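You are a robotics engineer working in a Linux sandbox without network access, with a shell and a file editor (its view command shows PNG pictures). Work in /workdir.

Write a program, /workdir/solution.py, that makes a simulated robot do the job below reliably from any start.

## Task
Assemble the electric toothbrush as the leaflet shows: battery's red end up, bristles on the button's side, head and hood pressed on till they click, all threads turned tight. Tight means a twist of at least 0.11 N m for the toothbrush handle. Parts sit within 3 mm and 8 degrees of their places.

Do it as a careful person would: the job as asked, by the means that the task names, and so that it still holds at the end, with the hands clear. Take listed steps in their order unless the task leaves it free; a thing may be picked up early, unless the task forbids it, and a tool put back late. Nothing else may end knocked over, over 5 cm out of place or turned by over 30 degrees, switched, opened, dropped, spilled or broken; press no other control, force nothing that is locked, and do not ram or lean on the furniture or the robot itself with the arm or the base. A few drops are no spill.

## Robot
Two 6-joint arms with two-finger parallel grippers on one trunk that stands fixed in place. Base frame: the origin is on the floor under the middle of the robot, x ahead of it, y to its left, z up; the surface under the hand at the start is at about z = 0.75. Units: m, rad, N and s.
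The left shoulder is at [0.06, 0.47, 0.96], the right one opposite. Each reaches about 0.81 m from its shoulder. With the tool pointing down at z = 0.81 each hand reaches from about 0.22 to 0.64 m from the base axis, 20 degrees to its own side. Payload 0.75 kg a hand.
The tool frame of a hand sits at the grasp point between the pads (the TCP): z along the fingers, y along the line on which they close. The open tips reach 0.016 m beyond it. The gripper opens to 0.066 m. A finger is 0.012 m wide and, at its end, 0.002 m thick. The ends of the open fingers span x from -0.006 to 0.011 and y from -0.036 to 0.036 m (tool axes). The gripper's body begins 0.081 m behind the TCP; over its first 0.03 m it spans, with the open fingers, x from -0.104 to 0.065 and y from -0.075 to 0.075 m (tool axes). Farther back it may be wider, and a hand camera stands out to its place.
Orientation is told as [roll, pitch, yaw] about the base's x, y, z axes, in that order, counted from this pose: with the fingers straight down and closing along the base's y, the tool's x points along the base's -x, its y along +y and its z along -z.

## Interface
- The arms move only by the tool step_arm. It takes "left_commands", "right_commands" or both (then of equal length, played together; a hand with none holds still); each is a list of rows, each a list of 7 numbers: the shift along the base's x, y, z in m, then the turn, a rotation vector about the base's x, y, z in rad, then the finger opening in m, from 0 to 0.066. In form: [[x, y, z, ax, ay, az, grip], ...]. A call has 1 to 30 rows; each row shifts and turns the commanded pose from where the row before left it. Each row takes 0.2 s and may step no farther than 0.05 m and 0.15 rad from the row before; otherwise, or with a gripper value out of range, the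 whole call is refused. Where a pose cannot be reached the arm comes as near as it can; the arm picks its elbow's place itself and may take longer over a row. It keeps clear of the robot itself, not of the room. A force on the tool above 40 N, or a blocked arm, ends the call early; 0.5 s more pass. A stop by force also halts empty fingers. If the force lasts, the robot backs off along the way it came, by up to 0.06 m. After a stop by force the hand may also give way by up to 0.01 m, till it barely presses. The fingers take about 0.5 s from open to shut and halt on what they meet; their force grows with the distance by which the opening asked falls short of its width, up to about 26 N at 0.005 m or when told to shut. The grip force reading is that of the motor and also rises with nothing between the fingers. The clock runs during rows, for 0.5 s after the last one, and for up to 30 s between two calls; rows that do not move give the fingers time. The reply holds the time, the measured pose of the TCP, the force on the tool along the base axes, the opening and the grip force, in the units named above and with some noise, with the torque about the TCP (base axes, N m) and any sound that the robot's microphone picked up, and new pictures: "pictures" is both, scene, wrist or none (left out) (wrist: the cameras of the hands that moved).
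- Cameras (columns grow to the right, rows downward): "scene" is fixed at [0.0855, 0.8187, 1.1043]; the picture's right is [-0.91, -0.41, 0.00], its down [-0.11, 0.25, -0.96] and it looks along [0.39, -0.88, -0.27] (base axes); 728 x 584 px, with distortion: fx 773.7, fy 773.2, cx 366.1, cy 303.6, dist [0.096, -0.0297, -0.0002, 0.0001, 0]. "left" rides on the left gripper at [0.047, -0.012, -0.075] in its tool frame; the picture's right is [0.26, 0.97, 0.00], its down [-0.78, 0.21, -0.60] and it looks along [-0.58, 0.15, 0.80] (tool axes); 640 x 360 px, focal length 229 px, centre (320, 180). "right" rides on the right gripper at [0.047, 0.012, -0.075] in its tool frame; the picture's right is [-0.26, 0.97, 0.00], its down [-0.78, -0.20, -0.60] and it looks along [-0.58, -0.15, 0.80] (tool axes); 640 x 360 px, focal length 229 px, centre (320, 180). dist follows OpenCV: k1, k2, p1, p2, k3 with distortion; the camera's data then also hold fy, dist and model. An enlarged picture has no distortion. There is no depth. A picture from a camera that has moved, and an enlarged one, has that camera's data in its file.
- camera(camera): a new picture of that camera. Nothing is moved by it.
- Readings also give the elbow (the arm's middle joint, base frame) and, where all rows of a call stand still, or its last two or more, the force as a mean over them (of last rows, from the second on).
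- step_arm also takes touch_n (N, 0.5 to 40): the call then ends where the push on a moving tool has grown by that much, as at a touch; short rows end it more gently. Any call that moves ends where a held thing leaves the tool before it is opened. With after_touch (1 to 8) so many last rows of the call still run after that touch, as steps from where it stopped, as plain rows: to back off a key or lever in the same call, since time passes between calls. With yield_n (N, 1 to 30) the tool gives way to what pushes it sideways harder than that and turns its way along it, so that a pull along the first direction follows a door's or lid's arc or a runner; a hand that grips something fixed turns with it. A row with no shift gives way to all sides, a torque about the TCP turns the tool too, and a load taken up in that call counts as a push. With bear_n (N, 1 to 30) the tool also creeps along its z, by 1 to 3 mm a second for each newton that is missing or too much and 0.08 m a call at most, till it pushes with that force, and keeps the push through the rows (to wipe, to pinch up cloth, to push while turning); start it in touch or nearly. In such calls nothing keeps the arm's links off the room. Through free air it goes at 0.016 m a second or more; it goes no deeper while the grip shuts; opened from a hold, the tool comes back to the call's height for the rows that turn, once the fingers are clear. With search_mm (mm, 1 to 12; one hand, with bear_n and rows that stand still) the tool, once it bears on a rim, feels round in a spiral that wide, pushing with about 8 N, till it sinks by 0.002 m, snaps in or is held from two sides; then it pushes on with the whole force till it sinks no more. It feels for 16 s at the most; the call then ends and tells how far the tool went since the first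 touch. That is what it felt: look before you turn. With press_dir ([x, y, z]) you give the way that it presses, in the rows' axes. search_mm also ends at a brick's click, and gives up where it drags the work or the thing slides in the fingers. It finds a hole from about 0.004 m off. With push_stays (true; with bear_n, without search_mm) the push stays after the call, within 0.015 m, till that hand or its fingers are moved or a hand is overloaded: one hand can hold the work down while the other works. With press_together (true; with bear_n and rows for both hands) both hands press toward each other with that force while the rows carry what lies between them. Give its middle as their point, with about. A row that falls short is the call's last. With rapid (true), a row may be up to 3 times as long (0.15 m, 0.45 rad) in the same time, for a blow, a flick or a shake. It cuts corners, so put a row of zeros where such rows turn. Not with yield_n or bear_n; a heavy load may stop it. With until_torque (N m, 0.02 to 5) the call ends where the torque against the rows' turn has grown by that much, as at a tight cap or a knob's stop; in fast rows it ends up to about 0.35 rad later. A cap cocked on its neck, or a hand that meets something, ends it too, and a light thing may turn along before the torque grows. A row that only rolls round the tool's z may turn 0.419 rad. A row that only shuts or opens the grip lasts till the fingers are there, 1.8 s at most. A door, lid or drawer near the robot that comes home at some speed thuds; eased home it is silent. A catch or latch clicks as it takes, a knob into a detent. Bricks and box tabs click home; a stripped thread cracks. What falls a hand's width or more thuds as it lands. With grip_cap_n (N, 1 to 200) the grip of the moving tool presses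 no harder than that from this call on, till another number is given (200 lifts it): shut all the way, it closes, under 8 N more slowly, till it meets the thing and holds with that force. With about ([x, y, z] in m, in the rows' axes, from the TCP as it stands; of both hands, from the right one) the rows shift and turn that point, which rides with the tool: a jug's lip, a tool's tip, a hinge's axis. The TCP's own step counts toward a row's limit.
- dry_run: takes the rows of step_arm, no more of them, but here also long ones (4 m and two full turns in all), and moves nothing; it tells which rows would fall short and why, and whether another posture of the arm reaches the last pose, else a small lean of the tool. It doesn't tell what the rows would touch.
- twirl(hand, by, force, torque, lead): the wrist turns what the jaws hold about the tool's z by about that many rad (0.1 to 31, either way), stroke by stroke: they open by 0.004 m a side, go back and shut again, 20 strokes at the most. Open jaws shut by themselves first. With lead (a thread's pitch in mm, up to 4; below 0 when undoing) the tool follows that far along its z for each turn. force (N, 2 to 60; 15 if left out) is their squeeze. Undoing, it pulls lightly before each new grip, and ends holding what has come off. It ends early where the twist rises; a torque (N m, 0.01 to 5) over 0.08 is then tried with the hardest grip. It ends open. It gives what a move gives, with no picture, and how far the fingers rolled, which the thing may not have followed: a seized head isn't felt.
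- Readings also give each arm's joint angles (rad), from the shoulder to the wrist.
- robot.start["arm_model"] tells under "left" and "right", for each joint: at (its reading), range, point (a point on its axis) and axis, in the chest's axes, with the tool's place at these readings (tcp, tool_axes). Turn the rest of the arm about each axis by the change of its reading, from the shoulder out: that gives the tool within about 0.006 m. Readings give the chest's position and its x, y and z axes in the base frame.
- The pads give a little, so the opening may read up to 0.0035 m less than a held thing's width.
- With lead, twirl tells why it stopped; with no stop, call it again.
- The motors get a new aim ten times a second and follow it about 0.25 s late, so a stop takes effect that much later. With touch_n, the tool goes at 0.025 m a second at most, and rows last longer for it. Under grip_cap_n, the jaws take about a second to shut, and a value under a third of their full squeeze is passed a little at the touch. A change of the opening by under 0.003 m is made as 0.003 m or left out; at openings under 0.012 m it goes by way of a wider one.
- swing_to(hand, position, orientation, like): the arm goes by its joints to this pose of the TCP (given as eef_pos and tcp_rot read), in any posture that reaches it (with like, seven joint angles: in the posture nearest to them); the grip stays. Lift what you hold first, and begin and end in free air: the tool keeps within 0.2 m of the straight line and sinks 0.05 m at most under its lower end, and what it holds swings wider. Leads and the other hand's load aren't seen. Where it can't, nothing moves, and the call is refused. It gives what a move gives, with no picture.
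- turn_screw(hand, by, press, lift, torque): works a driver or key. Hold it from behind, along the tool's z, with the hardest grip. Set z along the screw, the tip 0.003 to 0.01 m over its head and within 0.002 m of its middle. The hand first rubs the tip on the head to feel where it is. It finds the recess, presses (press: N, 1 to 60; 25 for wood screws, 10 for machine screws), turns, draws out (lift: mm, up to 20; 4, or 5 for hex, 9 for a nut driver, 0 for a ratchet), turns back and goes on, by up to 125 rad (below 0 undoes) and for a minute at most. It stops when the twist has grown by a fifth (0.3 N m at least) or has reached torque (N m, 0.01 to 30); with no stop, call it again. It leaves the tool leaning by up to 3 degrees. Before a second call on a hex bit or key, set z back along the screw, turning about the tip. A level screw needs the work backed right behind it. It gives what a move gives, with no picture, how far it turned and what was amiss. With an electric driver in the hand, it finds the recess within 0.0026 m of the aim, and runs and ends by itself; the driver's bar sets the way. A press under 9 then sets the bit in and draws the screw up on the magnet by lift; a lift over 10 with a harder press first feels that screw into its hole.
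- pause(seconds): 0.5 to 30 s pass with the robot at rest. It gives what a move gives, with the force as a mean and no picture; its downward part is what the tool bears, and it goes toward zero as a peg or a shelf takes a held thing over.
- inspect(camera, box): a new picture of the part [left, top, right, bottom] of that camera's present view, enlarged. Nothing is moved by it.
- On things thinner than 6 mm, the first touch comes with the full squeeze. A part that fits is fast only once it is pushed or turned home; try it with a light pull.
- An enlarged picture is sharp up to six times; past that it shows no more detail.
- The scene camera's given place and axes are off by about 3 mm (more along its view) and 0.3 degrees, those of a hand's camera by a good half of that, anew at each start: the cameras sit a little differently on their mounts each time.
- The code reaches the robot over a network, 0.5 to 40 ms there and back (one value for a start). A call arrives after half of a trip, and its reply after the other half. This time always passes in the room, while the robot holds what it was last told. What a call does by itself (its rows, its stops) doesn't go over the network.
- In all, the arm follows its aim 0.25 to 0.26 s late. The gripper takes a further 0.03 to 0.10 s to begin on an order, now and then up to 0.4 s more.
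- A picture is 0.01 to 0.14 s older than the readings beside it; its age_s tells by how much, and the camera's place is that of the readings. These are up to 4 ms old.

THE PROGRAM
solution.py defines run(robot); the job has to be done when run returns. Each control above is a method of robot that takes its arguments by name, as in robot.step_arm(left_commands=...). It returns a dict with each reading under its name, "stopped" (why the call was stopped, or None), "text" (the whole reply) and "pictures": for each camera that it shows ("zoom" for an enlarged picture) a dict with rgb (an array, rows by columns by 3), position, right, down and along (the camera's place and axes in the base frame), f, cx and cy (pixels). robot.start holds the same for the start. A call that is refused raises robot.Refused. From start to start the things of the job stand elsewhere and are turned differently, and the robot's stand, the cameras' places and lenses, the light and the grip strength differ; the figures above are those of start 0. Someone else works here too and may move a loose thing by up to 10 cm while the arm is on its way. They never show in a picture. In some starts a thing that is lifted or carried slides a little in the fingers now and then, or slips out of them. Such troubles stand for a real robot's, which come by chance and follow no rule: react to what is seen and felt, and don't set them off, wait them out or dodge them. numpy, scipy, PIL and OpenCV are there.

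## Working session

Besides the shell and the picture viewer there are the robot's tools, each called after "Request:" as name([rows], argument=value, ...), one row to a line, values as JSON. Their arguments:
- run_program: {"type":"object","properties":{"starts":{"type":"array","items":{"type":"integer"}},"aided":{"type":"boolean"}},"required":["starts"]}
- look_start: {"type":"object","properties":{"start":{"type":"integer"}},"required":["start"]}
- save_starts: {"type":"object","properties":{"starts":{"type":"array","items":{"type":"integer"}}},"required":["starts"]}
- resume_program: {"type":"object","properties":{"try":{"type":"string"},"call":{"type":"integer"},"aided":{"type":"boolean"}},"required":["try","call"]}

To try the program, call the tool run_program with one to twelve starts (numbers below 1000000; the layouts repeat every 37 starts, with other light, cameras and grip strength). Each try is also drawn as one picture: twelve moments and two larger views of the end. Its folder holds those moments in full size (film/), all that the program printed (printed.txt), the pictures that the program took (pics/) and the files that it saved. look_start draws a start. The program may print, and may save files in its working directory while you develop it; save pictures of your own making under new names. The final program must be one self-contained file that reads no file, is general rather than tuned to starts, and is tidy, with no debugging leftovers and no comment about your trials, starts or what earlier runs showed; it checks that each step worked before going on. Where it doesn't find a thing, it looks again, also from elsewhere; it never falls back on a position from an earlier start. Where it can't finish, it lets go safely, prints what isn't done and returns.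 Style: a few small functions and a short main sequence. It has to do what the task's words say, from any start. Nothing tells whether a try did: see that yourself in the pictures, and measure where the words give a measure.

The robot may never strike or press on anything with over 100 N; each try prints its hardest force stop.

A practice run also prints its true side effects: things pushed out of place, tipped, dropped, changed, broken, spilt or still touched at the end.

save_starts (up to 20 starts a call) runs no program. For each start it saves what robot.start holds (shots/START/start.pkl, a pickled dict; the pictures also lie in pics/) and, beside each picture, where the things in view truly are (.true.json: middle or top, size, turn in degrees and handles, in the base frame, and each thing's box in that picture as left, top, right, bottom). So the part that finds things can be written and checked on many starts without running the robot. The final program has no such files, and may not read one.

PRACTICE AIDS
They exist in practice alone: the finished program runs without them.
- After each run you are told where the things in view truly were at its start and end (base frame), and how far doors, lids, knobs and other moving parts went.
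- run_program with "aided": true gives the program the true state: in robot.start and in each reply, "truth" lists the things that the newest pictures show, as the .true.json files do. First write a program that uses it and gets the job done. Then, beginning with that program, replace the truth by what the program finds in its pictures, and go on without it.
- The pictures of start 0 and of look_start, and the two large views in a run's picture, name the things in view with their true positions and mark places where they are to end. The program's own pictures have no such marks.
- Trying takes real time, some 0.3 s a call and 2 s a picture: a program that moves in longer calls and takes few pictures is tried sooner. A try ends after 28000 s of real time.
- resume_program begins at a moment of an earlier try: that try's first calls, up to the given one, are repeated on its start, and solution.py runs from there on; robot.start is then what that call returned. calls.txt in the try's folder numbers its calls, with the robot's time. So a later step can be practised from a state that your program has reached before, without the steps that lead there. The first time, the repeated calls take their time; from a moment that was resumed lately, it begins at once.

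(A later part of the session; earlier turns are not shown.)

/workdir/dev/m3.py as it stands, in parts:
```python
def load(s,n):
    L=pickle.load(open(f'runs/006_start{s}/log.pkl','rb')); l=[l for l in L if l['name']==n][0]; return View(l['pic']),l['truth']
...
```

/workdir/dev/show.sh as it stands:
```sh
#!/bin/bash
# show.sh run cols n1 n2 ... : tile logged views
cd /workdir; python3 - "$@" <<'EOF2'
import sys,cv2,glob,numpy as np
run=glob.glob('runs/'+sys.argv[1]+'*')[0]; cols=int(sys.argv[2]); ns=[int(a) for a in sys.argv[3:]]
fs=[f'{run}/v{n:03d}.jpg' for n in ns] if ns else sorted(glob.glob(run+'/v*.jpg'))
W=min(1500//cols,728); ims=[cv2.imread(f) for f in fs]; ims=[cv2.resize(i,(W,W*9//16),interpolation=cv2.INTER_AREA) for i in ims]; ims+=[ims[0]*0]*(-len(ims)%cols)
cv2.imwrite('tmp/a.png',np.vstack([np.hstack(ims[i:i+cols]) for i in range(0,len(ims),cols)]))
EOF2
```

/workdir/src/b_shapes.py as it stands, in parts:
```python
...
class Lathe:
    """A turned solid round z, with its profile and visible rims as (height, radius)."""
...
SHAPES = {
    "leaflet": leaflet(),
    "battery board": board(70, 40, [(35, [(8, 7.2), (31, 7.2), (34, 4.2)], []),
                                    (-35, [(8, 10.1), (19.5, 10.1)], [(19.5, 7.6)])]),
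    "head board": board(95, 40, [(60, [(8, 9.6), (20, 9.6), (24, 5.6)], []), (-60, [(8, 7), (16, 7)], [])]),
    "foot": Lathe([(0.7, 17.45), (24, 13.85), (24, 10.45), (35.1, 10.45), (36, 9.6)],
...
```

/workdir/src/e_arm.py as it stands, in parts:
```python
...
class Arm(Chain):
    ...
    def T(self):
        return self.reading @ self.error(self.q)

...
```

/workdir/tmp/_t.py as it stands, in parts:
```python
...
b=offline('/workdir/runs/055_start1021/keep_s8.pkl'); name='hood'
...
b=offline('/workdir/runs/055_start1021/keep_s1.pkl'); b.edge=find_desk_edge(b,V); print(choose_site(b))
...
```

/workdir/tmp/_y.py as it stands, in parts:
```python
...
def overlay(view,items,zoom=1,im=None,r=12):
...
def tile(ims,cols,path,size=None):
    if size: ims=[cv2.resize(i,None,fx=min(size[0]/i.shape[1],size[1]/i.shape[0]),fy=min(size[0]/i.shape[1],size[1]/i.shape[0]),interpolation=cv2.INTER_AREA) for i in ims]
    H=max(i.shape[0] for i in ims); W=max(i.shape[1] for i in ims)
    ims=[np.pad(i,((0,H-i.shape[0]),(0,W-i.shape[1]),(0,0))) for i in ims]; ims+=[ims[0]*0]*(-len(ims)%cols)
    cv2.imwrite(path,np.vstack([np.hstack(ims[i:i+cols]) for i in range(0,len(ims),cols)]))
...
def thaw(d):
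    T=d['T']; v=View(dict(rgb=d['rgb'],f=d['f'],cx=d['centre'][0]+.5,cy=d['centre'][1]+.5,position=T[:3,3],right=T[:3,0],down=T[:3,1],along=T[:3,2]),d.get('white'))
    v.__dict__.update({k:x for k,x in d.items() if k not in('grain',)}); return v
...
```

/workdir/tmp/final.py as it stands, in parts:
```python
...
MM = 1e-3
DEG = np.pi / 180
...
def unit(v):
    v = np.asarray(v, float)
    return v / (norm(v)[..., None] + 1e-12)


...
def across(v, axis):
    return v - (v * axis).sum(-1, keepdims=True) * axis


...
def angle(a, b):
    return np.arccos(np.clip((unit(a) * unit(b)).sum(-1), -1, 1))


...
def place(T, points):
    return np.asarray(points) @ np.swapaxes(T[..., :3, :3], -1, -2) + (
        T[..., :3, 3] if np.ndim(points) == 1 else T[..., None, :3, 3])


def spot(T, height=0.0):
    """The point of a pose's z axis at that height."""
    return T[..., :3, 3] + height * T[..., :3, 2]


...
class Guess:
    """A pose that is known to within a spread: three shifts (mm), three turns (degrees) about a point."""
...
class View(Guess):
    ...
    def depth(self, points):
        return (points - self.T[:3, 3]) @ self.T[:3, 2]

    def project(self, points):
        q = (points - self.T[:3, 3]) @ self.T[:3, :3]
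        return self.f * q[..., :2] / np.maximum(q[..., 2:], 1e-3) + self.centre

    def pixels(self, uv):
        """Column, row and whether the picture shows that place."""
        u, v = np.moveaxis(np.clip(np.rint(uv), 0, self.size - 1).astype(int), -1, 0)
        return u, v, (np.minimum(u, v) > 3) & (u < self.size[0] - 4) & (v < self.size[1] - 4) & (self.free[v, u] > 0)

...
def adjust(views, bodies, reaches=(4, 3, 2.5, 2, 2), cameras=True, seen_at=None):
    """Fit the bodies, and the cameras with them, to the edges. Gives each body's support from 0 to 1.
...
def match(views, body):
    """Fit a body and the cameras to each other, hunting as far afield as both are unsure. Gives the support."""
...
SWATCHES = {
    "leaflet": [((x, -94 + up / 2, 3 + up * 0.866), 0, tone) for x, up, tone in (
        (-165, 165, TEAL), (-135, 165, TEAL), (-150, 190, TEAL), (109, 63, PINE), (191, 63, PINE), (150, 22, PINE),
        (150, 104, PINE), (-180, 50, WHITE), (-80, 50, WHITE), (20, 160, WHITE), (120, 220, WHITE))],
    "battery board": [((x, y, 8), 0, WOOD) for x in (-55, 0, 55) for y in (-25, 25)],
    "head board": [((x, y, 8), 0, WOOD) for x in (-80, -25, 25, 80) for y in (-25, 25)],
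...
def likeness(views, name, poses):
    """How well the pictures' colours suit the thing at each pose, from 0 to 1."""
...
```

```bash
cd /workdir && grep -v '^   adv' runs/058_start1031/log.txt | sed -n '/\[s8/,$p' | cut -c1-220 | head -120; grep -E "hood" runs/058_start1031/log.txt | head -20 | cut -c1-200
```

```text
   [s8 @515 t=187 502MB]
- grip hood cost=2.0 tilt=105.0 left=0.0 take=0.15
77 sight hood [0.08, 0.08, 0.14]
   MISHAP @521 Mishap('the hood is not where it was') fit_part:2230 fetch:2202 pick:1709 look_at:1680
   [m522 @522 t=193 502MB]
- landmark leaflet 0.35 at=[561.9,91.2,750.6]
- landmark boards [0.55, 0.54] at=[[369.7,236.1,749.7],[354.9,-50.9,749.8]]
- landmark foot 0.65 at=[367.8,95.5,749.8]
- edge  0.45 y=-352.2 front=-262.2
- find hood 0.39 at=[458.2,-5.3,760.1] axis=[-0.0,1.0,-0.0]
- find hood 0.39 at=[458.7,-6.8,759.5] axis=[-0.0,-1.0,0.0]
- find hood 0.26 at=[459.0,31.1,759.7] axis=[0.06,-0.99,-0.1]
- find hood 0.23 at=[458.5,30.5,762.6] axis=[-0.04,0.99,0.15]
- find hood 0.21 at=[463.3,-44.0,764.2] axis=[0.14,-0.98,0.12]
- find hood 0.19 at=[365.5,96.8,791.7] axis=[0.0,-0.0,1.0]
- find hood 0.19 at=[418.4,-10.0,767.1] axis=[0.18,0.98,0.02]
- find hood 0.17 at=[394.7,91.0,754.9] axis=[-0.99,0.15,0.0]
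78 sight hood [0.61]
- drop hood -2.2
79 ends hood [0.61, 0.55]
- drop hood -2.4
80 sight hood [0.6]
- drop hood -0.39
81 ends hood [0.6, 0.53]
- drop hood -0.9
- grip hood cost=99.0 tilt=-125.0 left=1.0 take=99.0
- grip hood cost=99.0 tilt=-125.0 left=1.0 take=99.0
   MISHAP @567 Mishap('the hood cannot be brought to the toothbrush') fit_part:2230 fetch:2197 plan_grip:1850
   [m568 @568 t=283 502MB]
- landmark leaflet 0.39 at=[563.3,90.7,750.6]
- landmark boards [0.52, 0.58] at=[[369.8,235.3,749.5],[354.8,-51.6,749.7]]
- landmark foot 0.67 at=[367.9,94.8,749.6]
- edge  0.46 y=-374.2 front=-264.2
- find hood 0.61 at=[458.0,-6.1,759.9] axis=[0.0,1.0,-0.01]
- find hood 0.45 at=[458.0,-7.1,759.8] axis=[-0.01,-1.0,0.01]
- find hood 0.21 at=[367.5,100.8,792.0] axis=[0.0,0.0,1.0]
- find hood 0.18 at=[394.5,88.2,753.8] axis=[0.99,-0.13,0.01]
- find hood 0.15 at=[375.8,50.4,764.6] axis=[-0.99,0.13,0.1]
82 sight hood [0.52]
- drop hood 0.98
83 ends hood [0.6, 0.51]
- drop hood -2.2
84 sight hood [0.63]
- drop hood -3.1
85 ends hood [0.62, 0.52]
- drop hood -2.9
- grip hood cost=99.0 tilt=-125.0 left=1.0 take=99.0
- grip hood cost=99.0 tilt=-125.0 left=1.0 take=99.0
   MISHAP @609 Mishap('the hood cannot be brought to the toothbrush') fit_part:2230 fetch:2197 plan_grip:1850
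   [m610 @610 t=372 502MB]
- find hood 0.34 at=[406.9,-8.6,768.3] axis=[-0.12,0.99,-0.02]
- find hood 0.33 at=[407.0,-9.5,768.2] axis=[0.11,-0.99,0.03]
- find hood 0.29 at=[407.1,262.8,772.2] axis=[0.88,0.47,0.01]
- find hood 0.28 at=[405.4,263.1,772.5] axis=[-0.85,-0.52,-0.06]
- find hood 0.18 at=[402.2,32.2,772.0] axis=[-0.12,0.99,0.09]
- find hood 0.17 at=[445.3,255.9,765.2] axis=[-0.76,-0.62,0.18]
- find hood 0.15 at=[447.0,259.4,765.1] axis=[0.76,0.6,-0.24]
6 sight hood [0.45, 0.42, 0.49]
- drop hood -2.4
7 ends hood [0.5, 0.4]
- drop hood -2.7
8 sight hood [0.55]
- drop hood -1.8
9 ends hood [0.52, 0.45]
- drop hood -1.5
   AT {'foot': [369, 95, 767], 'ring': [369, 11, 769], 'battery': [415, 213, 783], 'handle': [395, 259, 772], 'head': [357, -49, 790], 'hood': [408, -8, 770]}
- grip hood cost=2.0 tilt=105.0 left=0.0 take=0.15
77 sight hood [0.08, 0.08, 0.14]
   MISHAP @521 Mishap('the hood is not where it was') fit_part:2230 fetch:2202 pick:1709 look_at:1680
- find hood 0.39 at=[458.2,-5.3,760.1] axis=[-0.0,1.0,-0.0]
```

```bash
cd /workdir && dev/show.sh 058_start1034 3 1 13 15 16 30 44 5 7 9; cp tmp/a.png tmp/b.png; dev/show.sh 058_start1031 3 8 77 78 80 82 84; grep -E '^   !' runs/058_start1031/log.txt | cut -c1-250
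```

```text
   !509 step_arm {'heard': 'snap'}
```

View /workdir/tmp/b.png

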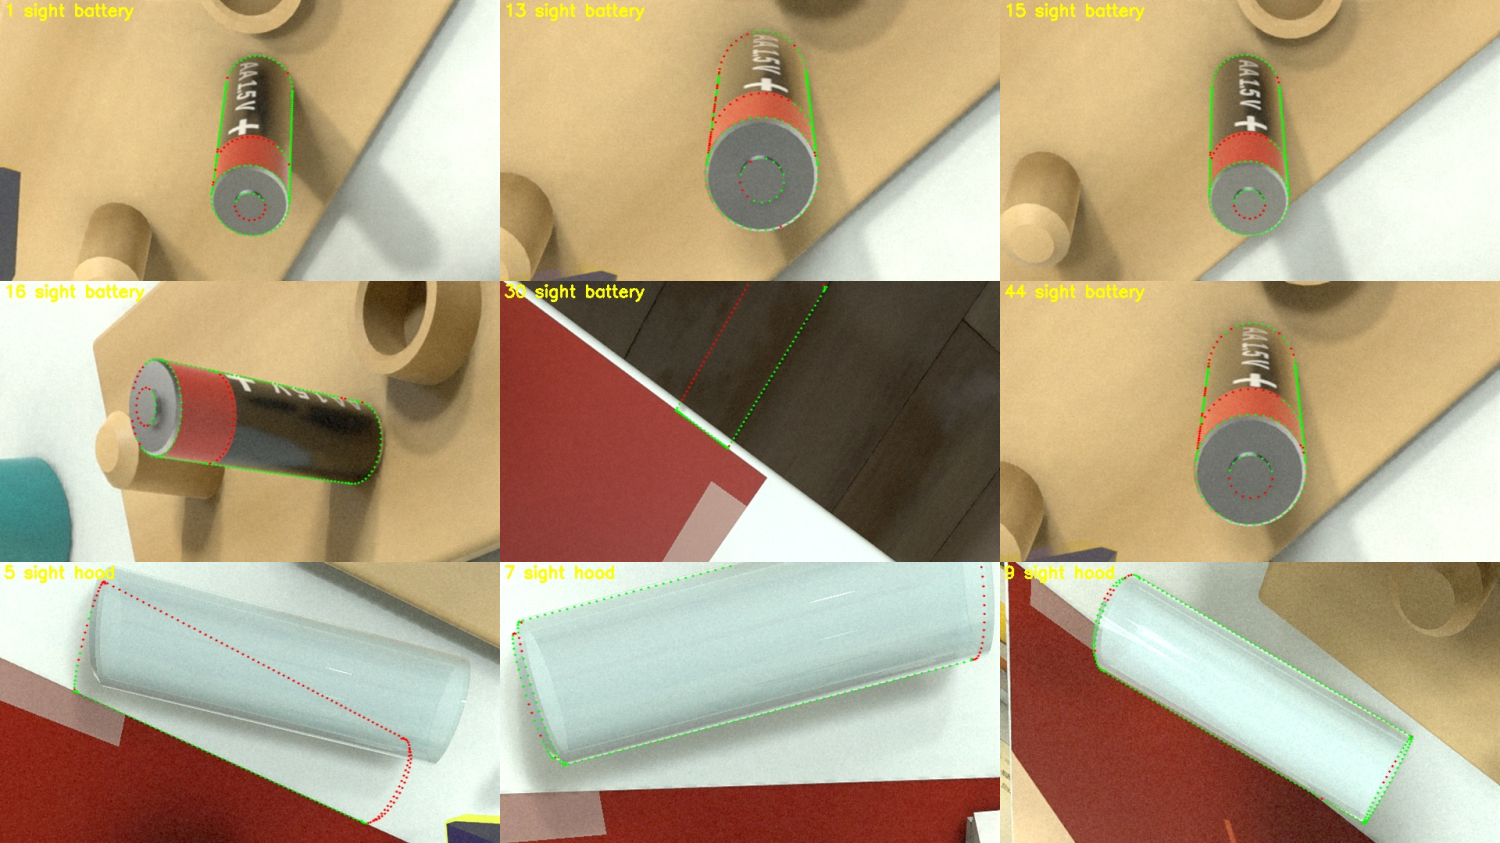

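View /workdir/tmp/a.png

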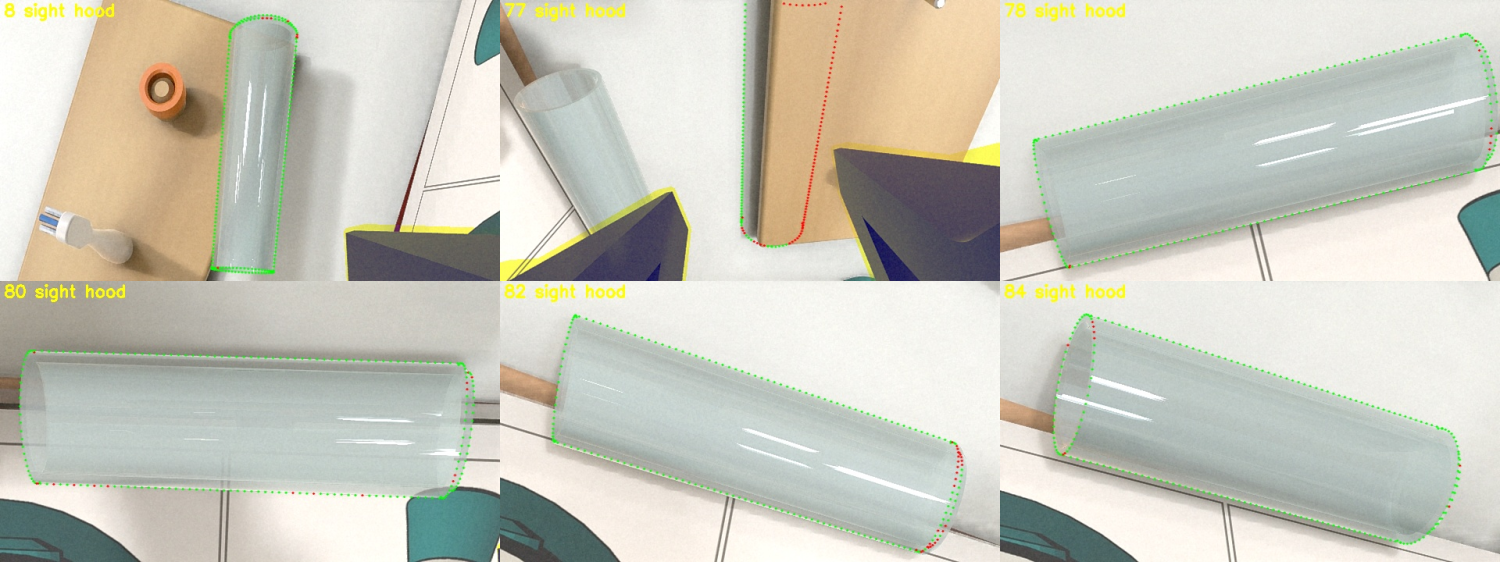

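View /workdir/runs/058_start1031/film.png

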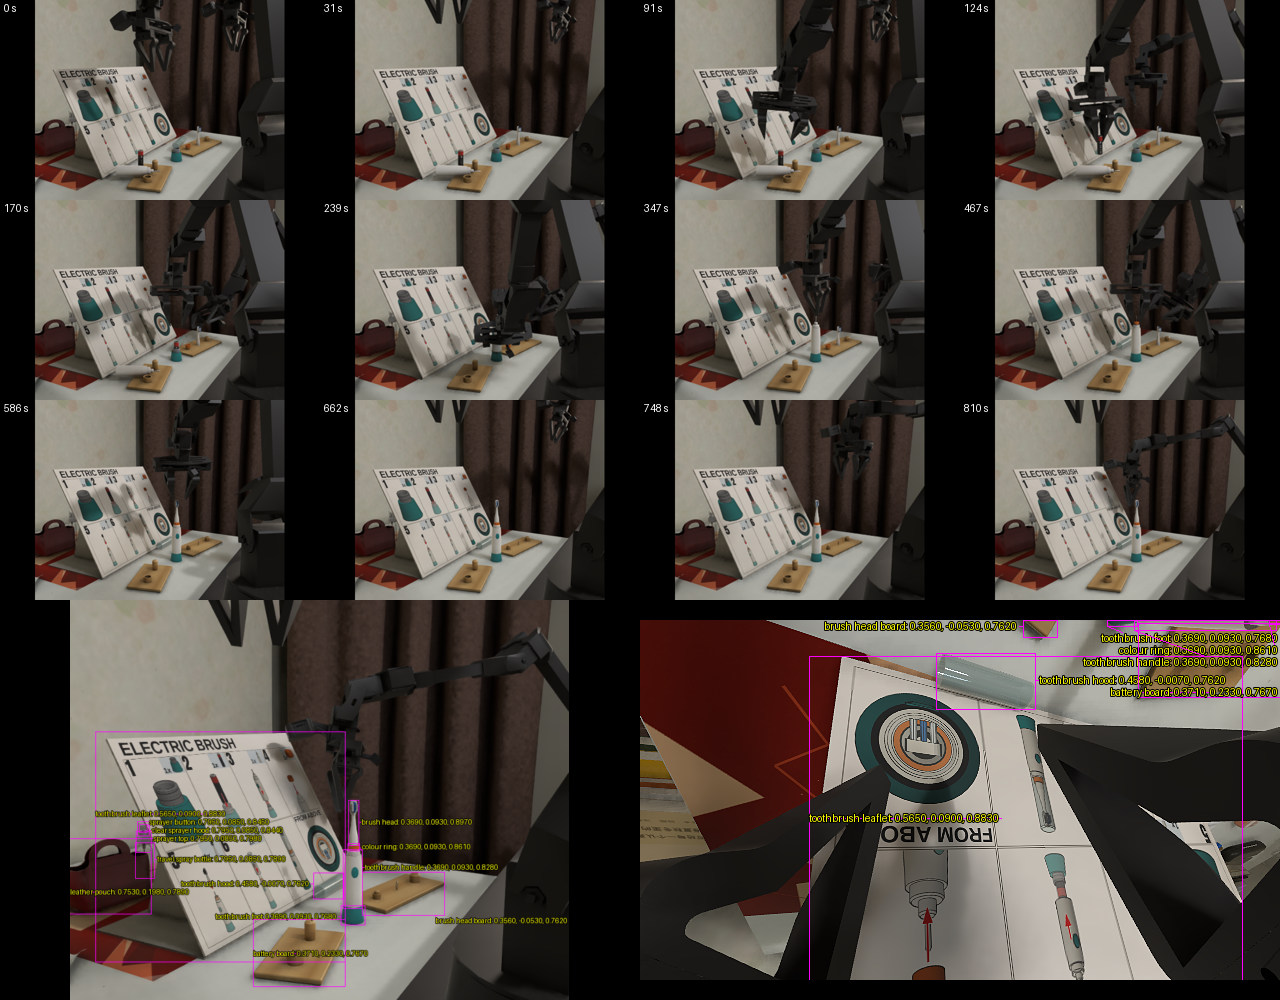

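```bash
cd /workdir && cat dev/x.sh dev/o.sh dev/off.py; cat > tmp/s1.py <<'EOF'
import re
rows=[]
for run in sorted(glob.glob('/workdir/runs/05[5-8]_*')):
    for l in open(run+'/log.txt'):
        m=re.match(r'(\d+) sight battery \[(.*)\]',l)
        if m:
            n=int(m[1]); d,b=pickle.load(open(f'{run}/v{n:03d}.pkl','rb')); v=thaw(d); T=b[0][0]
            body=Guess(T,spot(T),1e-3,SHAPES['battery']); s,=adjust([v],[body],(2,),cameras=False)
            tones=[]
            for point,radius,tone in SWATCHES['battery']:
                p=place(T,np.array(point)*MM); p=p+radius*MM*unit(across(v.T[:3,3]-p,T[:3,2])); u,w,seen=v.pixels(v.project(p)); tones.append(v.tone[w,u].round(2).tolist())
            print(run[-13:],n,m[2].split(',')[0],'raw %.2f col %.2f grain %.3f'%(s,likeness([v],'battery',T[None])[0],v.grain),'ang %.0f'%(angle(v.T[:3,3]-spot(T,.025),T[:3,2])/DEG),'px/mm %.1f'%(v.f/v.depth(spot(T,.025))/1e3),np.array(tones).ravel() if s>.3 else '')
EOF
dev/x.sh tmp/s1.py
```

```text
#!/bin/bash
# run a dev script on top of the library
cd /workdir; cat src/[a-y]_*.py dev/dbg.py "$1" > tmp/_x.py; shift; python3 tmp/_x.py "$@"
#!/bin/bash
cd /workdir; (cat dev/off.py; echo; echo "import os; os.chdir('/workdir/tmp')"; cat "$1") > tmp/_t.py; shift; dev/x.sh tmp/_t.py "$@" | sed 's/np.float64//g'
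class R: Refused=KeyError
def offline(path):
    d=pickle.load(open(path,'rb')); r=R(); r.start={}
    for a in d['arms']:
        s=a['side']; T=a['reading']; r.start.update({s+'_eef_pos':T[:3,3],s+'_tcp_rot':Rotation.from_matrix(T[:3,:3]@TOOL_DOWN).as_euler('xyz'),s+'_joint angles':np.insert(a['q'],2,0),s+'_finger_gap':a['gap']})
    return restore(r,path)
055_start1016 1 0.63 raw 0.63 col 0.79 grain 0.004 ang 32 px/mm 6.8 [ 0.58 -0.02  0.    0.53 -0.01  0.    0.6   0.4   0.02  0.59  0.4   0.02]
055_start1016 8 0.62 raw 0.62 col 0.46 grain 0.004 ang 15 px/mm 9.2 [ 0.78 -0.02  0.01  0.76 -0.01  0.01  0.74  0.3   0.02  0.73  0.31  0.01]
055_start1017 1 0.5 raw 0.50 col 0.77 grain 0.008 ang 37 px/mm 6.9 [ 0.51 -0.03 -0.01  0.52 -0.03  0.    0.62  0.42  0.03  0.61  0.43  0.02]
055_start1017 15 0.58 raw 0.58 col 0.82 grain 0.007 ang 35 px/mm 7.3 [ 0.54 -0.02  0.    0.54 -0.   -0.01  0.62  0.4   0.02  0.62  0.39  0.03]
055_start1018 1 0.59 raw 0.59 col 0.59 grain 0.004 ang 28 px/mm 6.8 [ 0.83 -0.    0.02  0.76 -0.    0.02  0.64  0.37  0.03  0.64  0.37  0.03]
055_start1018 17 0.61 raw 0.62 col 0.43 grain 0.004 ang 16 px/mm 9.2 [ 0.74 -0.01  0.02  0.67 -0.    0.03  0.69  0.26  0.03  0.68  0.26  0.03]
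055_start1019 1 0.55 raw 0.55 col 0.64 grain 0.010 ang 94 px/mm 6.8 [ 0.49 -0.03 -0.02  0.48 -0.01 -0.02  0.68  0.46  0.02  0.69  0.46  0.02]
055_start1019 11 0.58 raw 0.59 col 0.67 grain 0.010 ang 92 px/mm 5.5 [ 0.43 -0.02 -0.01  0.42 -0.02 -0.02  0.65  0.46  0.03  0.66  0.46  0.03]
055_start1019 13 0.55 raw 0.55 col 0.65 grain 0.009 ang 92 px/mm 5.5 [ 0.42 -0.01 -0.01  0.42 -0.02 -0.    0.68  0.47  0.01  0.69  0.46  0.02]
055_start1019 14 0.54 raw 0.54 col 0.59 grain 0.010 ang 83 px/mm 5.5 [ 0.38 -0.    0.    0.4  -0.01 -0.01  0.58  0.48  0.03  0.59  0.48  0.02]
055_start1020 2 0.44 raw 0.44 col 0.43 grain 0.007 ang 21 px/mm 6.9 [0.82 0.06 0.06 0.86 0.04 0.05 0.71 0.43 0.06 0.7  0.43 0.06]
055_start1020 3 0.48 raw 0.49 col 0.77 grain 0.008 ang 48 px/mm 7.7 [0.47 0.   0.02 0.51 0.01 0.03 0.58 0.32 0.04 0.58 0.32 0.05]
055_start1020 10 0.41 raw 0.41 col 0.58 grain 0.008 ang 16 px/mm 9.0 [0.75 0.04 0.04 0.75 0.02 0.04 0.72 0.34 0.06 0.71 0.35 0.05]
055_start1021 1 0.61 raw 0.61 col 0.73 grain 0.004 ang 31 px/mm 7.6 [0.51 0.08 0.08 0.55 0.01 0.   0.66 0.42 0.03 0.65 0.4  0.03]
055_start1021 10 0.58 raw 0.60 col 0.37 grain 0.004 ang 16 px/mm 9.0 [0.62 0.11 0.12 0.64 0.1  0.11 0.7  0.3  0.03 0.7  0.29 0.03]
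057_start1022 1 0.51 raw 0.51 col 0.54 grain 0.009 ang 92 px/mm 7.1 [ 0.61 -0.01 -0.01  0.56 -0.   -0.02  0.74  0.48  0.02  0.74  0.49  0.03]
057_start1022 2 0.37 raw 0.51 col 0.17 grain 0.008 ang 88 px/mm 7.2 [ 0.79  0.53  0.02  0.59 -0.02 -0.01  0.71 -0.01 -0.01  0.7   0.   -0.01]
057_start1023 1 0.6 raw 0.61 col 0.39 grain 0.005 ang 28 px/mm 6.9 [0.51 0.06 0.11 0.47 0.08 0.1  0.58 0.45 0.1  0.58 0.45 0.1 ]
057_start1023 9 0.56 raw 0.56 col 0.80 grain 0.006 ang 51 px/mm 6.3 [0.5  0.   0.03 0.5  0.   0.03 0.6  0.43 0.04 0.61 0.43 0.04]
057_start1024 1 0.53 raw 0.53 col 0.53 grain 0.008 ang 88 px/mm 5.5 [ 0.42 -0.02 -0.03  0.42 -0.02 -0.03  0.69  0.48 -0.    0.72  0.45 -0.  ]
057_start1024 2 0.42 raw 0.61 col 0.15 grain 0.008 ang 91 px/mm 5.4 [ 0.65  0.44  0.01  0.38 -0.03 -0.02  0.35 -0.05 -0.01  0.37 -0.02 -0.02]
057_start1024 12 0.46 raw 0.60 col 0.23 grain 0.009 ang 111 px/mm 5.8 [ 0.54 -0.02 -0.02  0.86 -0.03 -0.03  0.94  0.22 -0.03  0.94  0.21 -0.02]
057_start1024 14 0.64 raw 0.64 col 0.47 grain 0.008 ang 86 px/mm 5.4 [ 0.36 -0.05 -0.03  0.39 -0.02 -0.03  0.67  0.5   0.    0.68  0.47  0.02]
057_start1024 15 0.37 raw 0.55 col 0.14 grain 0.008 ang 93 px/mm 5.4 [ 0.67  0.48  0.01  0.41 -0.04 -0.03  0.36 -0.03 -0.04  0.37 -0.04 -0.03]
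057_start1024 25 0.51 raw 0.59 col 0.30 grain 0.009 ang 108 px/mm 5.8 [ 0.48 -0.03 -0.02  0.67 -0.03 -0.04  0.92  0.21 -0.02  0.93  0.22 -0.02]
057_start1024 27 0.51 raw 0.51 col 0.63 grain 0.009 ang 113 px/mm 6.0 [ 0.43 -0.03 -0.03  0.44 -0.01 -0.02  0.71  0.45  0.01  0.73  0.44  0.  ]
057_start1024 28 0.58 raw 0.58 col 0.59 grain 0.009 ang 74 px/mm 5.6 [ 0.38 -0.01 -0.01  0.36 -0.01 -0.01  0.59  0.47  0.02  0.6   0.47  0.02]
057_start1025 1 0.65 raw 0.66 col 0.44 grain 0.006 ang 96 px/mm 6.0 [ 0.4  -0.02 -0.02  0.38 -0.02 -0.02  0.62  0.53  0.03  0.62  0.52  0.04]
057_start1025 2 0.46 raw 0.66 col 0.16 grain 0.006 ang 84 px/mm 6.1 [ 0.59  0.52  0.04  0.37 -0.02 -0.02  0.37 -0.01 -0.02  0.37 -0.02 -0.02]
057_start1025 13 0.62 raw 0.62 col 0.70 grain 0.006 ang 123 px/mm 6.0 [ 0.48 -0.02  0.    0.52 -0.01 -0.    0.63  0.46  0.02  0.62  0.45  0.02]
057_start1025 15 0.64 raw 0.64 col 0.48 grain 0.004 ang 123 px/mm 5.8 [ 0.57 -0.01 -0.02  0.65 -0.01 -0.03  0.86  0.38 -0.02  0.89  0.36 -0.02]
057_start1025 16 0.62 raw 0.62 col 0.51 grain 0.005 ang 77 px/mm 5.5 [ 0.36 -0.01 -0.01  0.38 -0.03 -0.    0.62  0.5   0.03  0.62  0.51  0.02]
057_start1026 1 0.5 raw 0.50 col 0.69 grain 0.005 ang 40 px/mm 6.7 [ 0.41 -0.01  0.03  0.41  0.07  0.08  0.55  0.4   0.06  0.55  0.41  0.06]
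057_start1026 14 0.47 raw 0.47 col 0.68 grain 0.005 ang 36 px/mm 7.2 [0.53 0.01 0.03 0.45 0.08 0.09 0.55 0.4  0.07 0.57 0.41 0.06]
057_start1027 1 0.56 raw 0.56 col 0.57 grain 0.007 ang 94 px/mm 5.3 [ 0.44 -0.02 -0.01  0.38 -0.03 -0.02  0.59  0.48  0.03  0.58  0.48  0.03]
057_start1027 2 0.37 raw 0.52 col 0.17 grain 0.007 ang 87 px/mm 5.4 [ 0.61  0.49  0.03  0.39 -0.03 -0.01  0.43 -0.02 -0.02  0.44 -0.02 -0.01]
057_start1027 13 0.57 raw 0.57 col 0.64 grain 0.007 ang 111 px/mm 5.9 [ 0.41 -0.03 -0.01  0.42 -0.03 -0.    0.62  0.47  0.03  0.61  0.46  0.03]
057_start1027 15 0.58 raw 0.58 col 0.53 grain 0.008 ang 106 px/mm 5.7 [ 0.42 -0.03 -0.02  0.42 -0.03 -0.01  0.69  0.49  0.02  0.67  0.5   0.02]
057_start1027 16 0.57 raw 0.58 col 0.61 grain 0.007 ang 77 px/mm 5.8 [ 0.42 -0.01 -0.    0.43 -0.02  0.    0.64  0.48  0.03  0.63  0.49  0.03]
057_start1028 1 0.52 raw 0.52 col 0.59 grain 0.006 ang 30 px/mm 7.9 [0.45 0.07 0.1  0.46 0.06 0.08 0.61 0.43 0.06 0.61 0.43 0.05]
057_start1028 9 0.56 raw 0.56 col 0.56 grain 0.005 ang 34 px/mm 7.1 [0.47 0.07 0.1  0.47 0.07 0.09 0.57 0.39 0.08 0.58 0.4  0.07]
057_start1029 1 0.63 raw 0.64 col 0.49 grain 0.004 ang 27 px/mm 6.8 [0.88 0.01 0.04 0.79 0.02 0.04 0.66 0.32 0.04 0.66 0.33 0.04]
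057_start1029 9 0.59 raw 0.65 col 0.33 grain 0.004 ang 16 px/mm 9.2 [0.81 0.01 0.04 0.81 0.02 0.04 0.81 0.28 0.05 0.8  0.29 0.05]
058_start1030 1 0.52 raw 0.53 col 0.58 grain 0.005 ang 34 px/mm 7.1 [ 0.59 -0.01  0.02  0.52  0.03  0.06  0.57  0.46  0.08  0.57  0.48  0.07]
058_start1030 9 0.48 raw 0.49 col 0.62 grain 0.005 ang 17 px/mm 8.9 [ 0.77 -0.02  0.02  0.49 -0.02  0.04  0.64  0.42  0.08  0.65  0.43  0.08]
058_start1031 1 0.47 raw 0.54 col 0.30 grain 0.008 ang 27 px/mm 6.8 [0.77 0.06 0.06 0.77 0.05 0.04 0.63 0.5  0.07 0.64 0.5  0.08]
058_start1031 2 0.63 raw 0.64 col 0.68 grain 0.008 ang 70 px/mm 6.0 [0.6  0.05 0.05 0.52 0.04 0.02 0.58 0.46 0.03 0.6  0.44 0.03]
058_start1031 10 0.34 raw 0.44 col 0.22 grain 0.008 ang 17 px/mm 8.8 [0.68 0.12 0.13 0.64 0.12 0.11 0.68 0.47 0.11 0.68 0.48 0.1 ]
058_start1032 1 0.52 raw 0.57 col 0.33 grain 0.010 ang 86 px/mm 5.6 [0.79 0.02 0.01 0.74 0.02 0.01 0.64 0.5  0.03 0.63 0.53 0.03]
058_start1032 2 0.35 raw 0.48 col 0.20 grain 0.010 ang 93 px/mm 5.6 [ 0.65  0.54  0.03  0.43 -0.01 -0.01  0.87  0.02  0.01  0.91  0.01  0.01]
058_start1032 13 0.48 raw 0.54 col 0.32 grain 0.011 ang 112 px/mm 5.9 [1.03 0.03 0.01 1.04 0.03 0.01 0.74 0.45 0.01 0.75 0.42 0.01]
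058_start1032 15 0.51 raw 0.52 col 0.60 grain 0.011 ang 112 px/mm 5.9 [ 0.45 -0.   -0.02  0.42 -0.02  0.01  0.68  0.49  0.02  0.7   0.48  0.02]
058_start1032 16 0.54 raw 0.54 col 0.65 grain 0.011 ang 69 px/mm 5.6 [ 0.39  0.    0.02  0.4  -0.01  0.03  0.58  0.47  0.04  0.58  0.47  0.05]
058_start1033 1 0.62 raw 0.62 col 0.53 grain 0.006 ang 94 px/mm 7.0 [0.68 0.02 0.   0.62 0.01 0.01 0.75 0.47 0.03 0.74 0.49 0.03]
058_start1033 2 0.43 raw 0.60 col 0.17 grain 0.006 ang 86 px/mm 7.0 [0.76 0.48 0.03 0.63 0.01 0.01 0.69 0.01 0.01 0.7  0.01 0.01]
058_start1033 13 0.54 raw 0.54 col 0.56 grain 0.006 ang 67 px/mm 5.7 [0.36 0.01 0.02 0.37 0.   0.02 0.55 0.49 0.05 0.55 0.5  0.05]
058_start1034 1 0.49 raw 0.49 col 0.47 grain 0.009 ang 27 px/mm 6.4 [0.39 0.04 0.1  0.34 0.04 0.05 0.61 0.48 0.08 0.62 0.47 0.09]
058_start1034 13 0.3 raw 0.35 col 0.29 grain 0.009 ang 16 px/mm 8.9 [0.83 0.06 0.08 0.85 0.04 0.07 0.65 0.44 0.11 0.64 0.44 0.11]
058_start1034 15 0.37 raw 0.44 col 0.28 grain 0.009 ang 25 px/mm 6.6 [0.8  0.03 0.07 0.86 0.02 0.05 0.63 0.47 0.1  0.62 0.49 0.09]
058_start1034 16 0.47 raw 0.46 col 0.56 grain 0.010 ang 50 px/mm 7.0 [0.33 0.08 0.09 0.4  0.04 0.09 0.54 0.35 0.05 0.54 0.34 0.04]
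058_start1034 17 0.24 raw 0.31 col 0.38 grain 0.015 ang 96 px/mm 5.7 [0.32 0.05 0.03 0.33 0.04 0.05 0.35 0.05 0.06 0.33 0.05 0.06]
058_start1034 18 0.24 raw 0.28 col 0.41 grain 0.014 ang 94 px/mm 5.4 
058_start1034 19 0.3 raw 0.32 col 0.52 grain 0.011 ang 96 px/mm 7.4 [0.54 0.02 0.04 0.54 0.   0.04 0.55 0.   0.03 0.55 0.01 0.03]
058_start1034 20 0.16 raw 0.29 col 0.40 grain 0.010 ang 85 px/mm 7.3 
058_start1034 21 0.19 raw 0.34 col 0.04 grain 0.012 ang 94 px/mm 8.2 [ 1.   -0.05  0.03  0.99 -0.05  0.03  0.96 -0.04  0.03  0.45  0.44  0.07]
058_start1034 22 0.15 raw 0.21 col 0.38 grain 0.012 ang 89 px/mm 8.5 
058_start1034 23 0.14 raw 0.27 col 0.41 grain 0.011 ang 95 px/mm 8.0 
058_start1034 24 0.17 raw 0.28 col 0.19 grain 0.011 ang 89 px/mm 7.2 
058_start1034 25 0.13 raw 0.34 col 0.00 grain 0.011 ang 97 px/mm 7.1 [0.6  0.46 0.04 1.03 0.09 0.17 1.03 0.09 0.16 1.04 0.1  0.16]
058_start1034 26 0.28 raw 0.28 col 0.40 grain 0.012 ang 88 px/mm 7.3 
058_start1034 27 0.24 raw 0.31 col 0.25 grain 0.014 ang 77 px/mm 5.6 [0.43 0.08 0.08 0.5  0.07 0.07 0.45 0.05 0.09 0.46 0.08 0.08]
058_start1034 28 0.23 raw 0.29 col 0.34 grain 0.013 ang 102 px/mm 5.6 
058_start1034 29 0.04 raw 0.33 col 0.13 grain 0.014 ang 84 px/mm 5.9 [0.49 0.06 0.09 0.45 0.07 0.09 0.46 0.07 0.09 0.47 0.06 0.08]
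058_start1034 30 0.27 raw 0.47 col 0.50 grain 0.014 ang 97 px/mm 5.9 [0.46 0.05 0.08 0.48 0.06 0.07 0.49 0.07 0.08 0.49 0.06 0.08]
058_start1034 31 0.06 raw 0.29 col 0.30 grain 0.019 ang 96 px/mm 6.2 
058_start1034 32 0.14 raw 0.40 col 0.04 grain 0.019 ang 96 px/mm 6.6 [0.5  0.48 0.07 0.8  0.15 0.05 0.5  0.46 0.07 0.53 0.44 0.08]
058_start1034 44 0.32 raw 0.35 col 0.32 grain 0.010 ang 17 px/mm 8.8 [0.81 0.06 0.08 0.82 0.03 0.06 0.62 0.44 0.11 0.61 0.45 0.1 ]
058_start1034 46 0.5 raw 0.50 col 0.51 grain 0.009 ang 34 px/mm 7.0 [0.37 0.03 0.07 0.41 0.04 0.08 0.61 0.49 0.07 0.6  0.47 0.08]
058_start1034 56 0.28 raw 0.35 col 0.23 grain 0.009 ang 16 px/mm 8.8 [0.85 0.06 0.09 0.88 0.03 0.07 0.66 0.47 0.11 0.65 0.47 0.11]
058_start1035 1 0.6 raw 0.60 col 0.50 grain 0.004 ang 37 px/mm 6.7 [0.48 0.03 0.04 0.46 0.02 0.03 0.59 0.54 0.08 0.59 0.55 0.08]
058_start1035 9 0.62 raw 0.63 col 0.58 grain 0.004 ang 16 px/mm 9.1 [0.71 0.03 0.04 0.64 0.04 0.05 0.68 0.3  0.06 0.69 0.32 0.05]
```

```bash
cd /workdir && cat > tmp/s2.py <<'EOF'
import re
ims=[]
for run,n in (('058_start1034',13),('058_start1034',16),('058_start1031',2),('057_start1025',13),('058_start1035',9),('058_start1031',10)):
    d,b=pickle.load(open(f'/workdir/runs/{run}/v{n:03d}.pkl','rb')); v=thaw(d); T=b[0][0]
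    im=overlay(v,[(SHAPES['battery'],T)],zoom=3,r=30)
    c=(v.project(spot(T,.04))*3).astype(int); im=np.pad(im,((400,400),(400,400),(0,0)))
    ims.append(im[c[1]+400-250:c[1]+400+250,c[0]+400-250:c[0]+400+250])
tile(ims,3,'/workdir/tmp/a.png')
EOF
dev/x.sh tmp/s2.py
```

```text
(no output)
```

View /workdir/tmp/a.png

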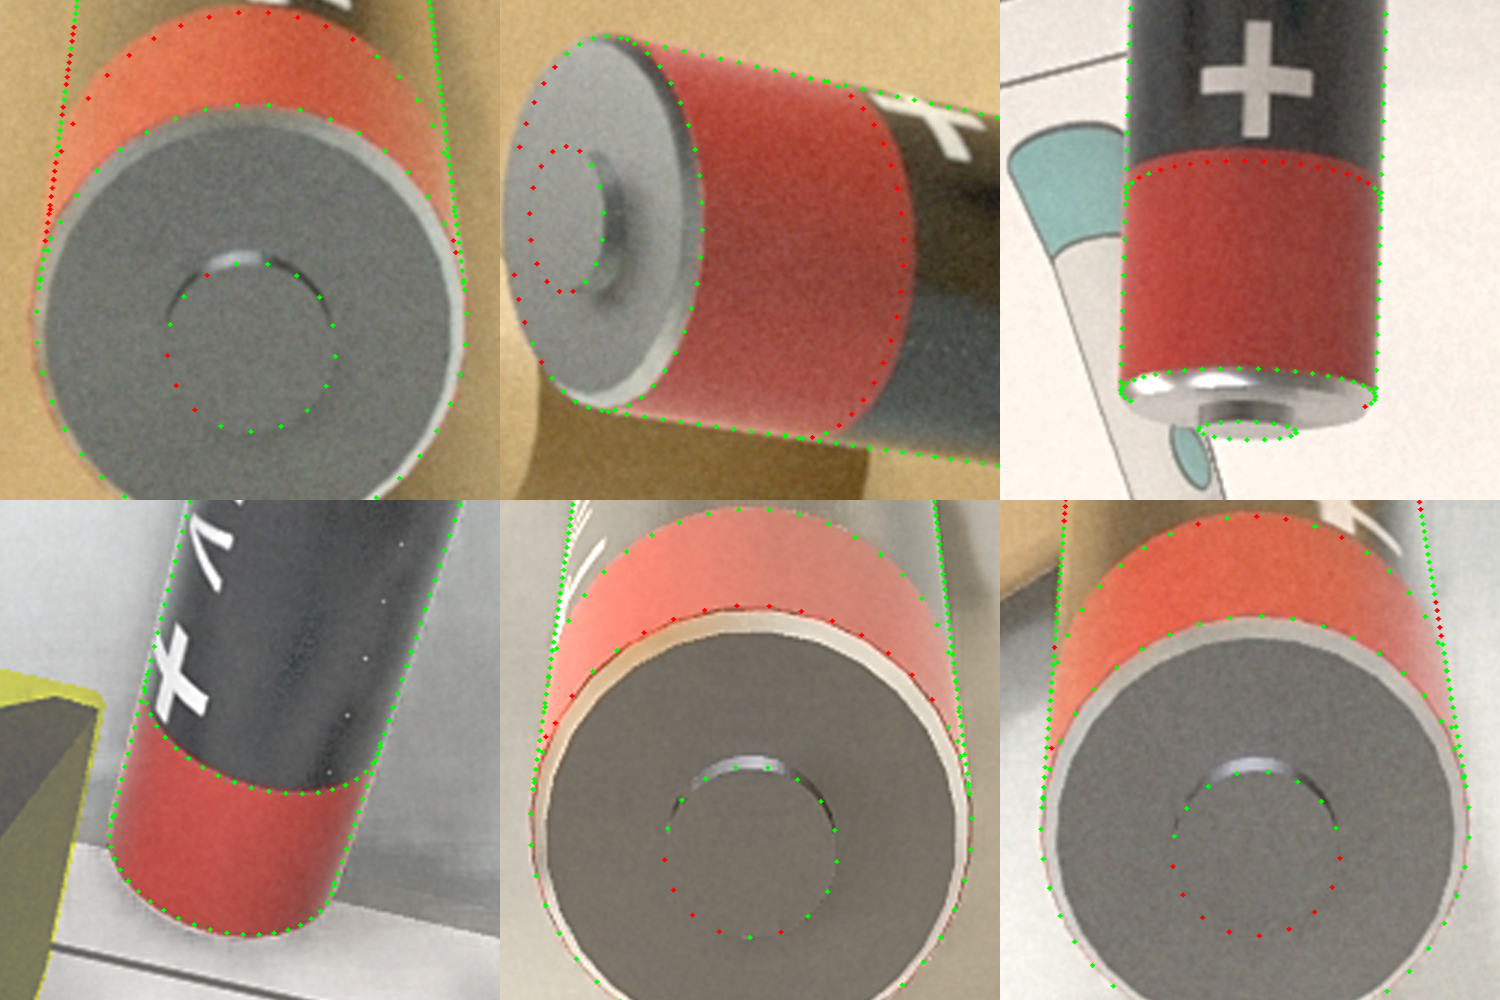

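```bash
cd /workdir && cat > tmp/s3.py <<'EOF'
import re
V=[]
for run in sorted(glob.glob('/workdir/runs/05[5-8]_*')):
    for l in open(run+'/log.txt'):
        m=re.match(r'(\d+) sight battery \[(.*)\]',l)
        if m:
            n=int(m[1]); d,b=pickle.load(open(f'{run}/v{n:03d}.pkl','rb')); v=thaw(d); T=b[0][0]
            p=spot(T,.043); p=p+.007*unit(across(v.T[:3,3]-p,T[:3,2])); u,w,_=v.pixels(v.project(p))
            if v.tone[w,u,1]>.2 and max(eval(m[2]+','))>.27 and not(run.endswith('1034') and 17<=n<=32): V.append((v,T))
print(len(V))
def shape(r,zb,zt,z0,rn,zn): return Lathe([(z0,r),(zt,r),(48.5,6.5),(48.5,rn),(zn,rn)],[(z0,r),(zb,r),(zt,r),(zn,rn)],1)
def score(p):
    s=shape(*p); return np.array([adjust([v],[Guess(T,spot(T,.025),(2,2,2,2,2,2),s)],(3,2.5,2,2),cameras=False)[0] for v,T in V])
p=np.array([7.1,37,48,.5,2.75,50]); s=score(p); print(s.mean(),np.sort(s)[:6])
for it in range(2):
  for i,st in enumerate((.05,.25,.15,.2,.1,.2)):
    c=[p+np.eye(6)[i]*st*k for k in range(-3,4) if not(i==2 and p[2]+st*k>=48.5)]; sc=[score(x).mean() for x in c]; p=c[int(np.argmax(sc))]; print(i,p,np.round(sc,3))
s=score(p); print(s.mean(),np.sort(s)[:6])
EOF
dev/x.sh tmp/s3.py
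```

```text
58
0.5515119495958312 [0.357 0.36  0.36  0.409 0.438 0.442]
0 [ 7.05 37.   48.    0.5   2.75 50.  ] [0.532 0.549 0.553 0.552 0.543 0.527 0.512]
1 [ 7.05 36.5  48.    0.5   2.75 50.  ] [0.572 0.581 0.566 0.553 0.548 0.54  0.538]
2 [ 7.05 36.5  48.15  0.5   2.75 50.  ] [0.539 0.552 0.568 0.581 0.586 0.58  0.569]
3 [ 7.05 36.5  48.15  0.3   2.75 50.  ] [0.561 0.571 0.59  0.586 0.581 0.568 0.562]
4 [ 7.05 36.5  48.15  0.3   2.65 50.  ] [0.585 0.589 0.593 0.59  0.586 0.583 0.581]
5 [ 7.05 36.5  48.15  0.3   2.65 50.  ] [0.583 0.583 0.588 0.593 0.589 0.581 0.579]
0 [ 7.05 36.5  48.15  0.3   2.65 50.  ] [0.558 0.574 0.588 0.593 0.59  0.577 0.559]
1 [ 7.05 36.5  48.15  0.3   2.65 50.  ] [0.551 0.559 0.574 0.593 0.578 0.554 0.55 ]
2 [ 7.05 36.5  48.15  0.3   2.65 50.  ] [0.547 0.566 0.582 0.593 0.587 0.578]
3 [ 7.05 36.5  48.15  0.3   2.65 50.  ] [0.565 0.565 0.574 0.593 0.589 0.583 0.57 ]
4 [ 7.05 36.5  48.15  0.3   2.65 50.  ] [0.583 0.585 0.589 0.593 0.59  0.586 0.583]
5 [ 7.05 36.5  48.15  0.3   2.65 50.  ] [0.583 0.583 0.588 0.593 0.589 0.581 0.579]
0.5933221779858227 [0.374 0.381 0.382 0.448 0.467 0.468]
```

```bash
cd /workdir && cat > tmp/s4.py <<'EOF'
import re
out={}
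for run in sorted(glob.glob('/workdir/runs/05[3-8]_*')):
    for l in open(run+'/log.txt'):
        m=re.match(r'(\d+) sight (ring|handle|head|hood|battery) \[(.*)\]',l)
        if m:
            n=int(m[1]); name=m[2]; d,b=pickle.load(open(f'{run}/v{n:03d}.pkl','rb')); v=thaw(d); T=b[0][0]
            s,=adjust([v],[Guess(T,spot(T),1e-3,SHAPES[name])],(2,),cameras=False)
            tones=[]
            for point,radius,tone in SWATCHES[name]:
                p=place(T,np.array(point)*MM); p=p+radius*MM*unit(across(v.T[:3,3]-p,T[:3,2])); u,w,seen=v.pixels(v.project(p)); tones.append(v.tone[w,u] if seen else [np.nan]*3)
            out.setdefault(name,[]).append((run[-13:].split('/')[-1],n,max(eval(m[3]+',')),s,likeness([v],name,T[None])[0],np.array(tones)))
pickle.dump(out,open('/workdir/tmp/tones.pkl','wb'))
for name,R in out.items():
    good=[r for r in R if r[3]>.45]
    t=np.array([r[5] for r in good]); print(name,len(good),len(R)); print(' median',np.nanmedian(t,0).ravel(),'\n p5',np.nanpercentile(t,5,0).ravel(),'\n p95',np.nanpercentile(t,95,0).ravel())
    print(' low colour:',[(r[0][-4:],r[1],round(r[3],2),round(r[4],2)) for r in sorted(good,key=lambda r:r[4])[:10]])
EOF
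dev/x.sh tmp/s4.py | sed 's/np.float64//g'
```

```text
ring 61 62
 median [0.624 0.315 0.24  0.627 0.318 0.24 ] 
 p5 [0.558 0.249 0.182 0.562 0.255 0.187] 
 p95 [0.762 0.383 0.287 0.765 0.39  0.294]
 low colour: [('t127', 0, (0.59), (0.0)), ('t127', 51, (0.58), (0.0)), ('1020', 0, (0.69), (0.05)), ('t127', 52, (0.53), (0.23)), ('1028', 49, (0.73), (0.39)), ('1033', 0, (0.68), (0.41)), ('1028', 0, (0.74), (0.43)), ('1035', 31, (0.69), (0.44)), ('1016', 42, (0.54), (0.45)), ('1028', 20, (0.71), (0.48))]
battery 70 93
 median [ 0.481 -0.006  0.009  0.464 -0.005  0.004  0.627  0.452  0.031  0.625  0.436  0.03 ] 
 p5 [ 0.367 -0.029 -0.023  0.372 -0.028 -0.03   0.458 -0.01  -0.018  0.463 -0.008 -0.018] 
 p95 [0.802 0.486 0.098 0.78  0.072 0.09  0.838 0.533 0.077 0.852 0.533 0.08 ]
 low colour: [('1024', 15, (0.55), (0.14)), ('1024', 2, (0.61), (0.15)), ('1025', 2, (0.66), (0.16)), ('1027', 2, (0.52), (0.17)), ('1022', 2, (0.51), (0.17)), ('1033', 2, (0.6), (0.17)), ('1032', 2, (0.48), (0.2)), ('1024', 12, (0.6), (0.23)), ('1024', 25, (0.59), (0.3)), ('1031', 1, (0.54), (0.3))]
handle 63 93
 median [1.022 0.016 0.023 1.032 0.016 0.024 1.045 0.02  0.023] 
 p5 [ 0.903 -0.016 -0.01   0.919 -0.016 -0.004  0.926 -0.023 -0.007] 
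 p95 [1.107 0.045 0.044 1.11  0.043 0.042 1.176 0.042 0.04 ]
 low colour: [('1016', 18, (0.57), (0.54)), ('1024', 3, (0.48), (0.57)), ('1024', 16, (0.54), (0.62)), ('1016', 2, (0.61), (0.64)), ('1031', 3, (0.55), (0.65)), ('1025', 3, (0.69), (0.67)), ('1025', 26, (0.6), (0.7)), ('1027', 12, (0.51), (0.71)), ('1034', 47, (0.49), (0.71)), ('1024', 40, (0.51), (0.72))]
head 62 62
 median [ 0.86   0.047  0.046  0.892  0.038  0.043  0.782 -0.024 -0.006] 
 p5 [ 0.751  0.001  0.013  0.795 -0.003  0.011  0.478 -0.22  -0.154] 
 p95 [0.988 0.088 0.086 1.004 0.075 0.081 1.007 0.019 0.041]
 low colour: [('1020', 5, (0.62), (0.38)), ('1020', 63, (0.66), (0.42)), ('1017', 86, (0.59), (0.43)), ('1033', 64, (0.64), (0.44)), ('1024', 83, (0.56), (0.46)), ('1019', 66, (0.62), (0.47)), ('1023', 4, (0.66), (0.49)), ('t127', 3, (0.5), (0.51)), ('t127', 53, (0.52), (0.52)), ('1029', 4, (0.69), (0.53))]
hood 115 153
 median [ 0.915 -0.049  0.012  0.918 -0.049  0.013  0.926 -0.05   0.014] 
 p5 [ 0.784 -0.09  -0.009  0.769 -0.091 -0.007  0.801 -0.09  -0.007] 
 p95 [ 1.084  0.035  0.055  1.051  0.03   0.054  1.053 -0.001  0.054]
 low colour: [('1034', 6, (0.55), (0.0)), ('t125', 17, (0.49), (0.07)), ('1029', 7, (0.61), (0.33)), ('1020', 8, (0.63), (0.34)), ('t125', 64, (0.46), (0.45)), ('1019', 3, (0.62), (0.48)), ('1028', 51, (0.71), (0.49)), ('1029', 5, (0.56), (0.5)), ('1028', 5, (0.72), (0.56)), ('t125', 45, (0.63), (0.56))]
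```

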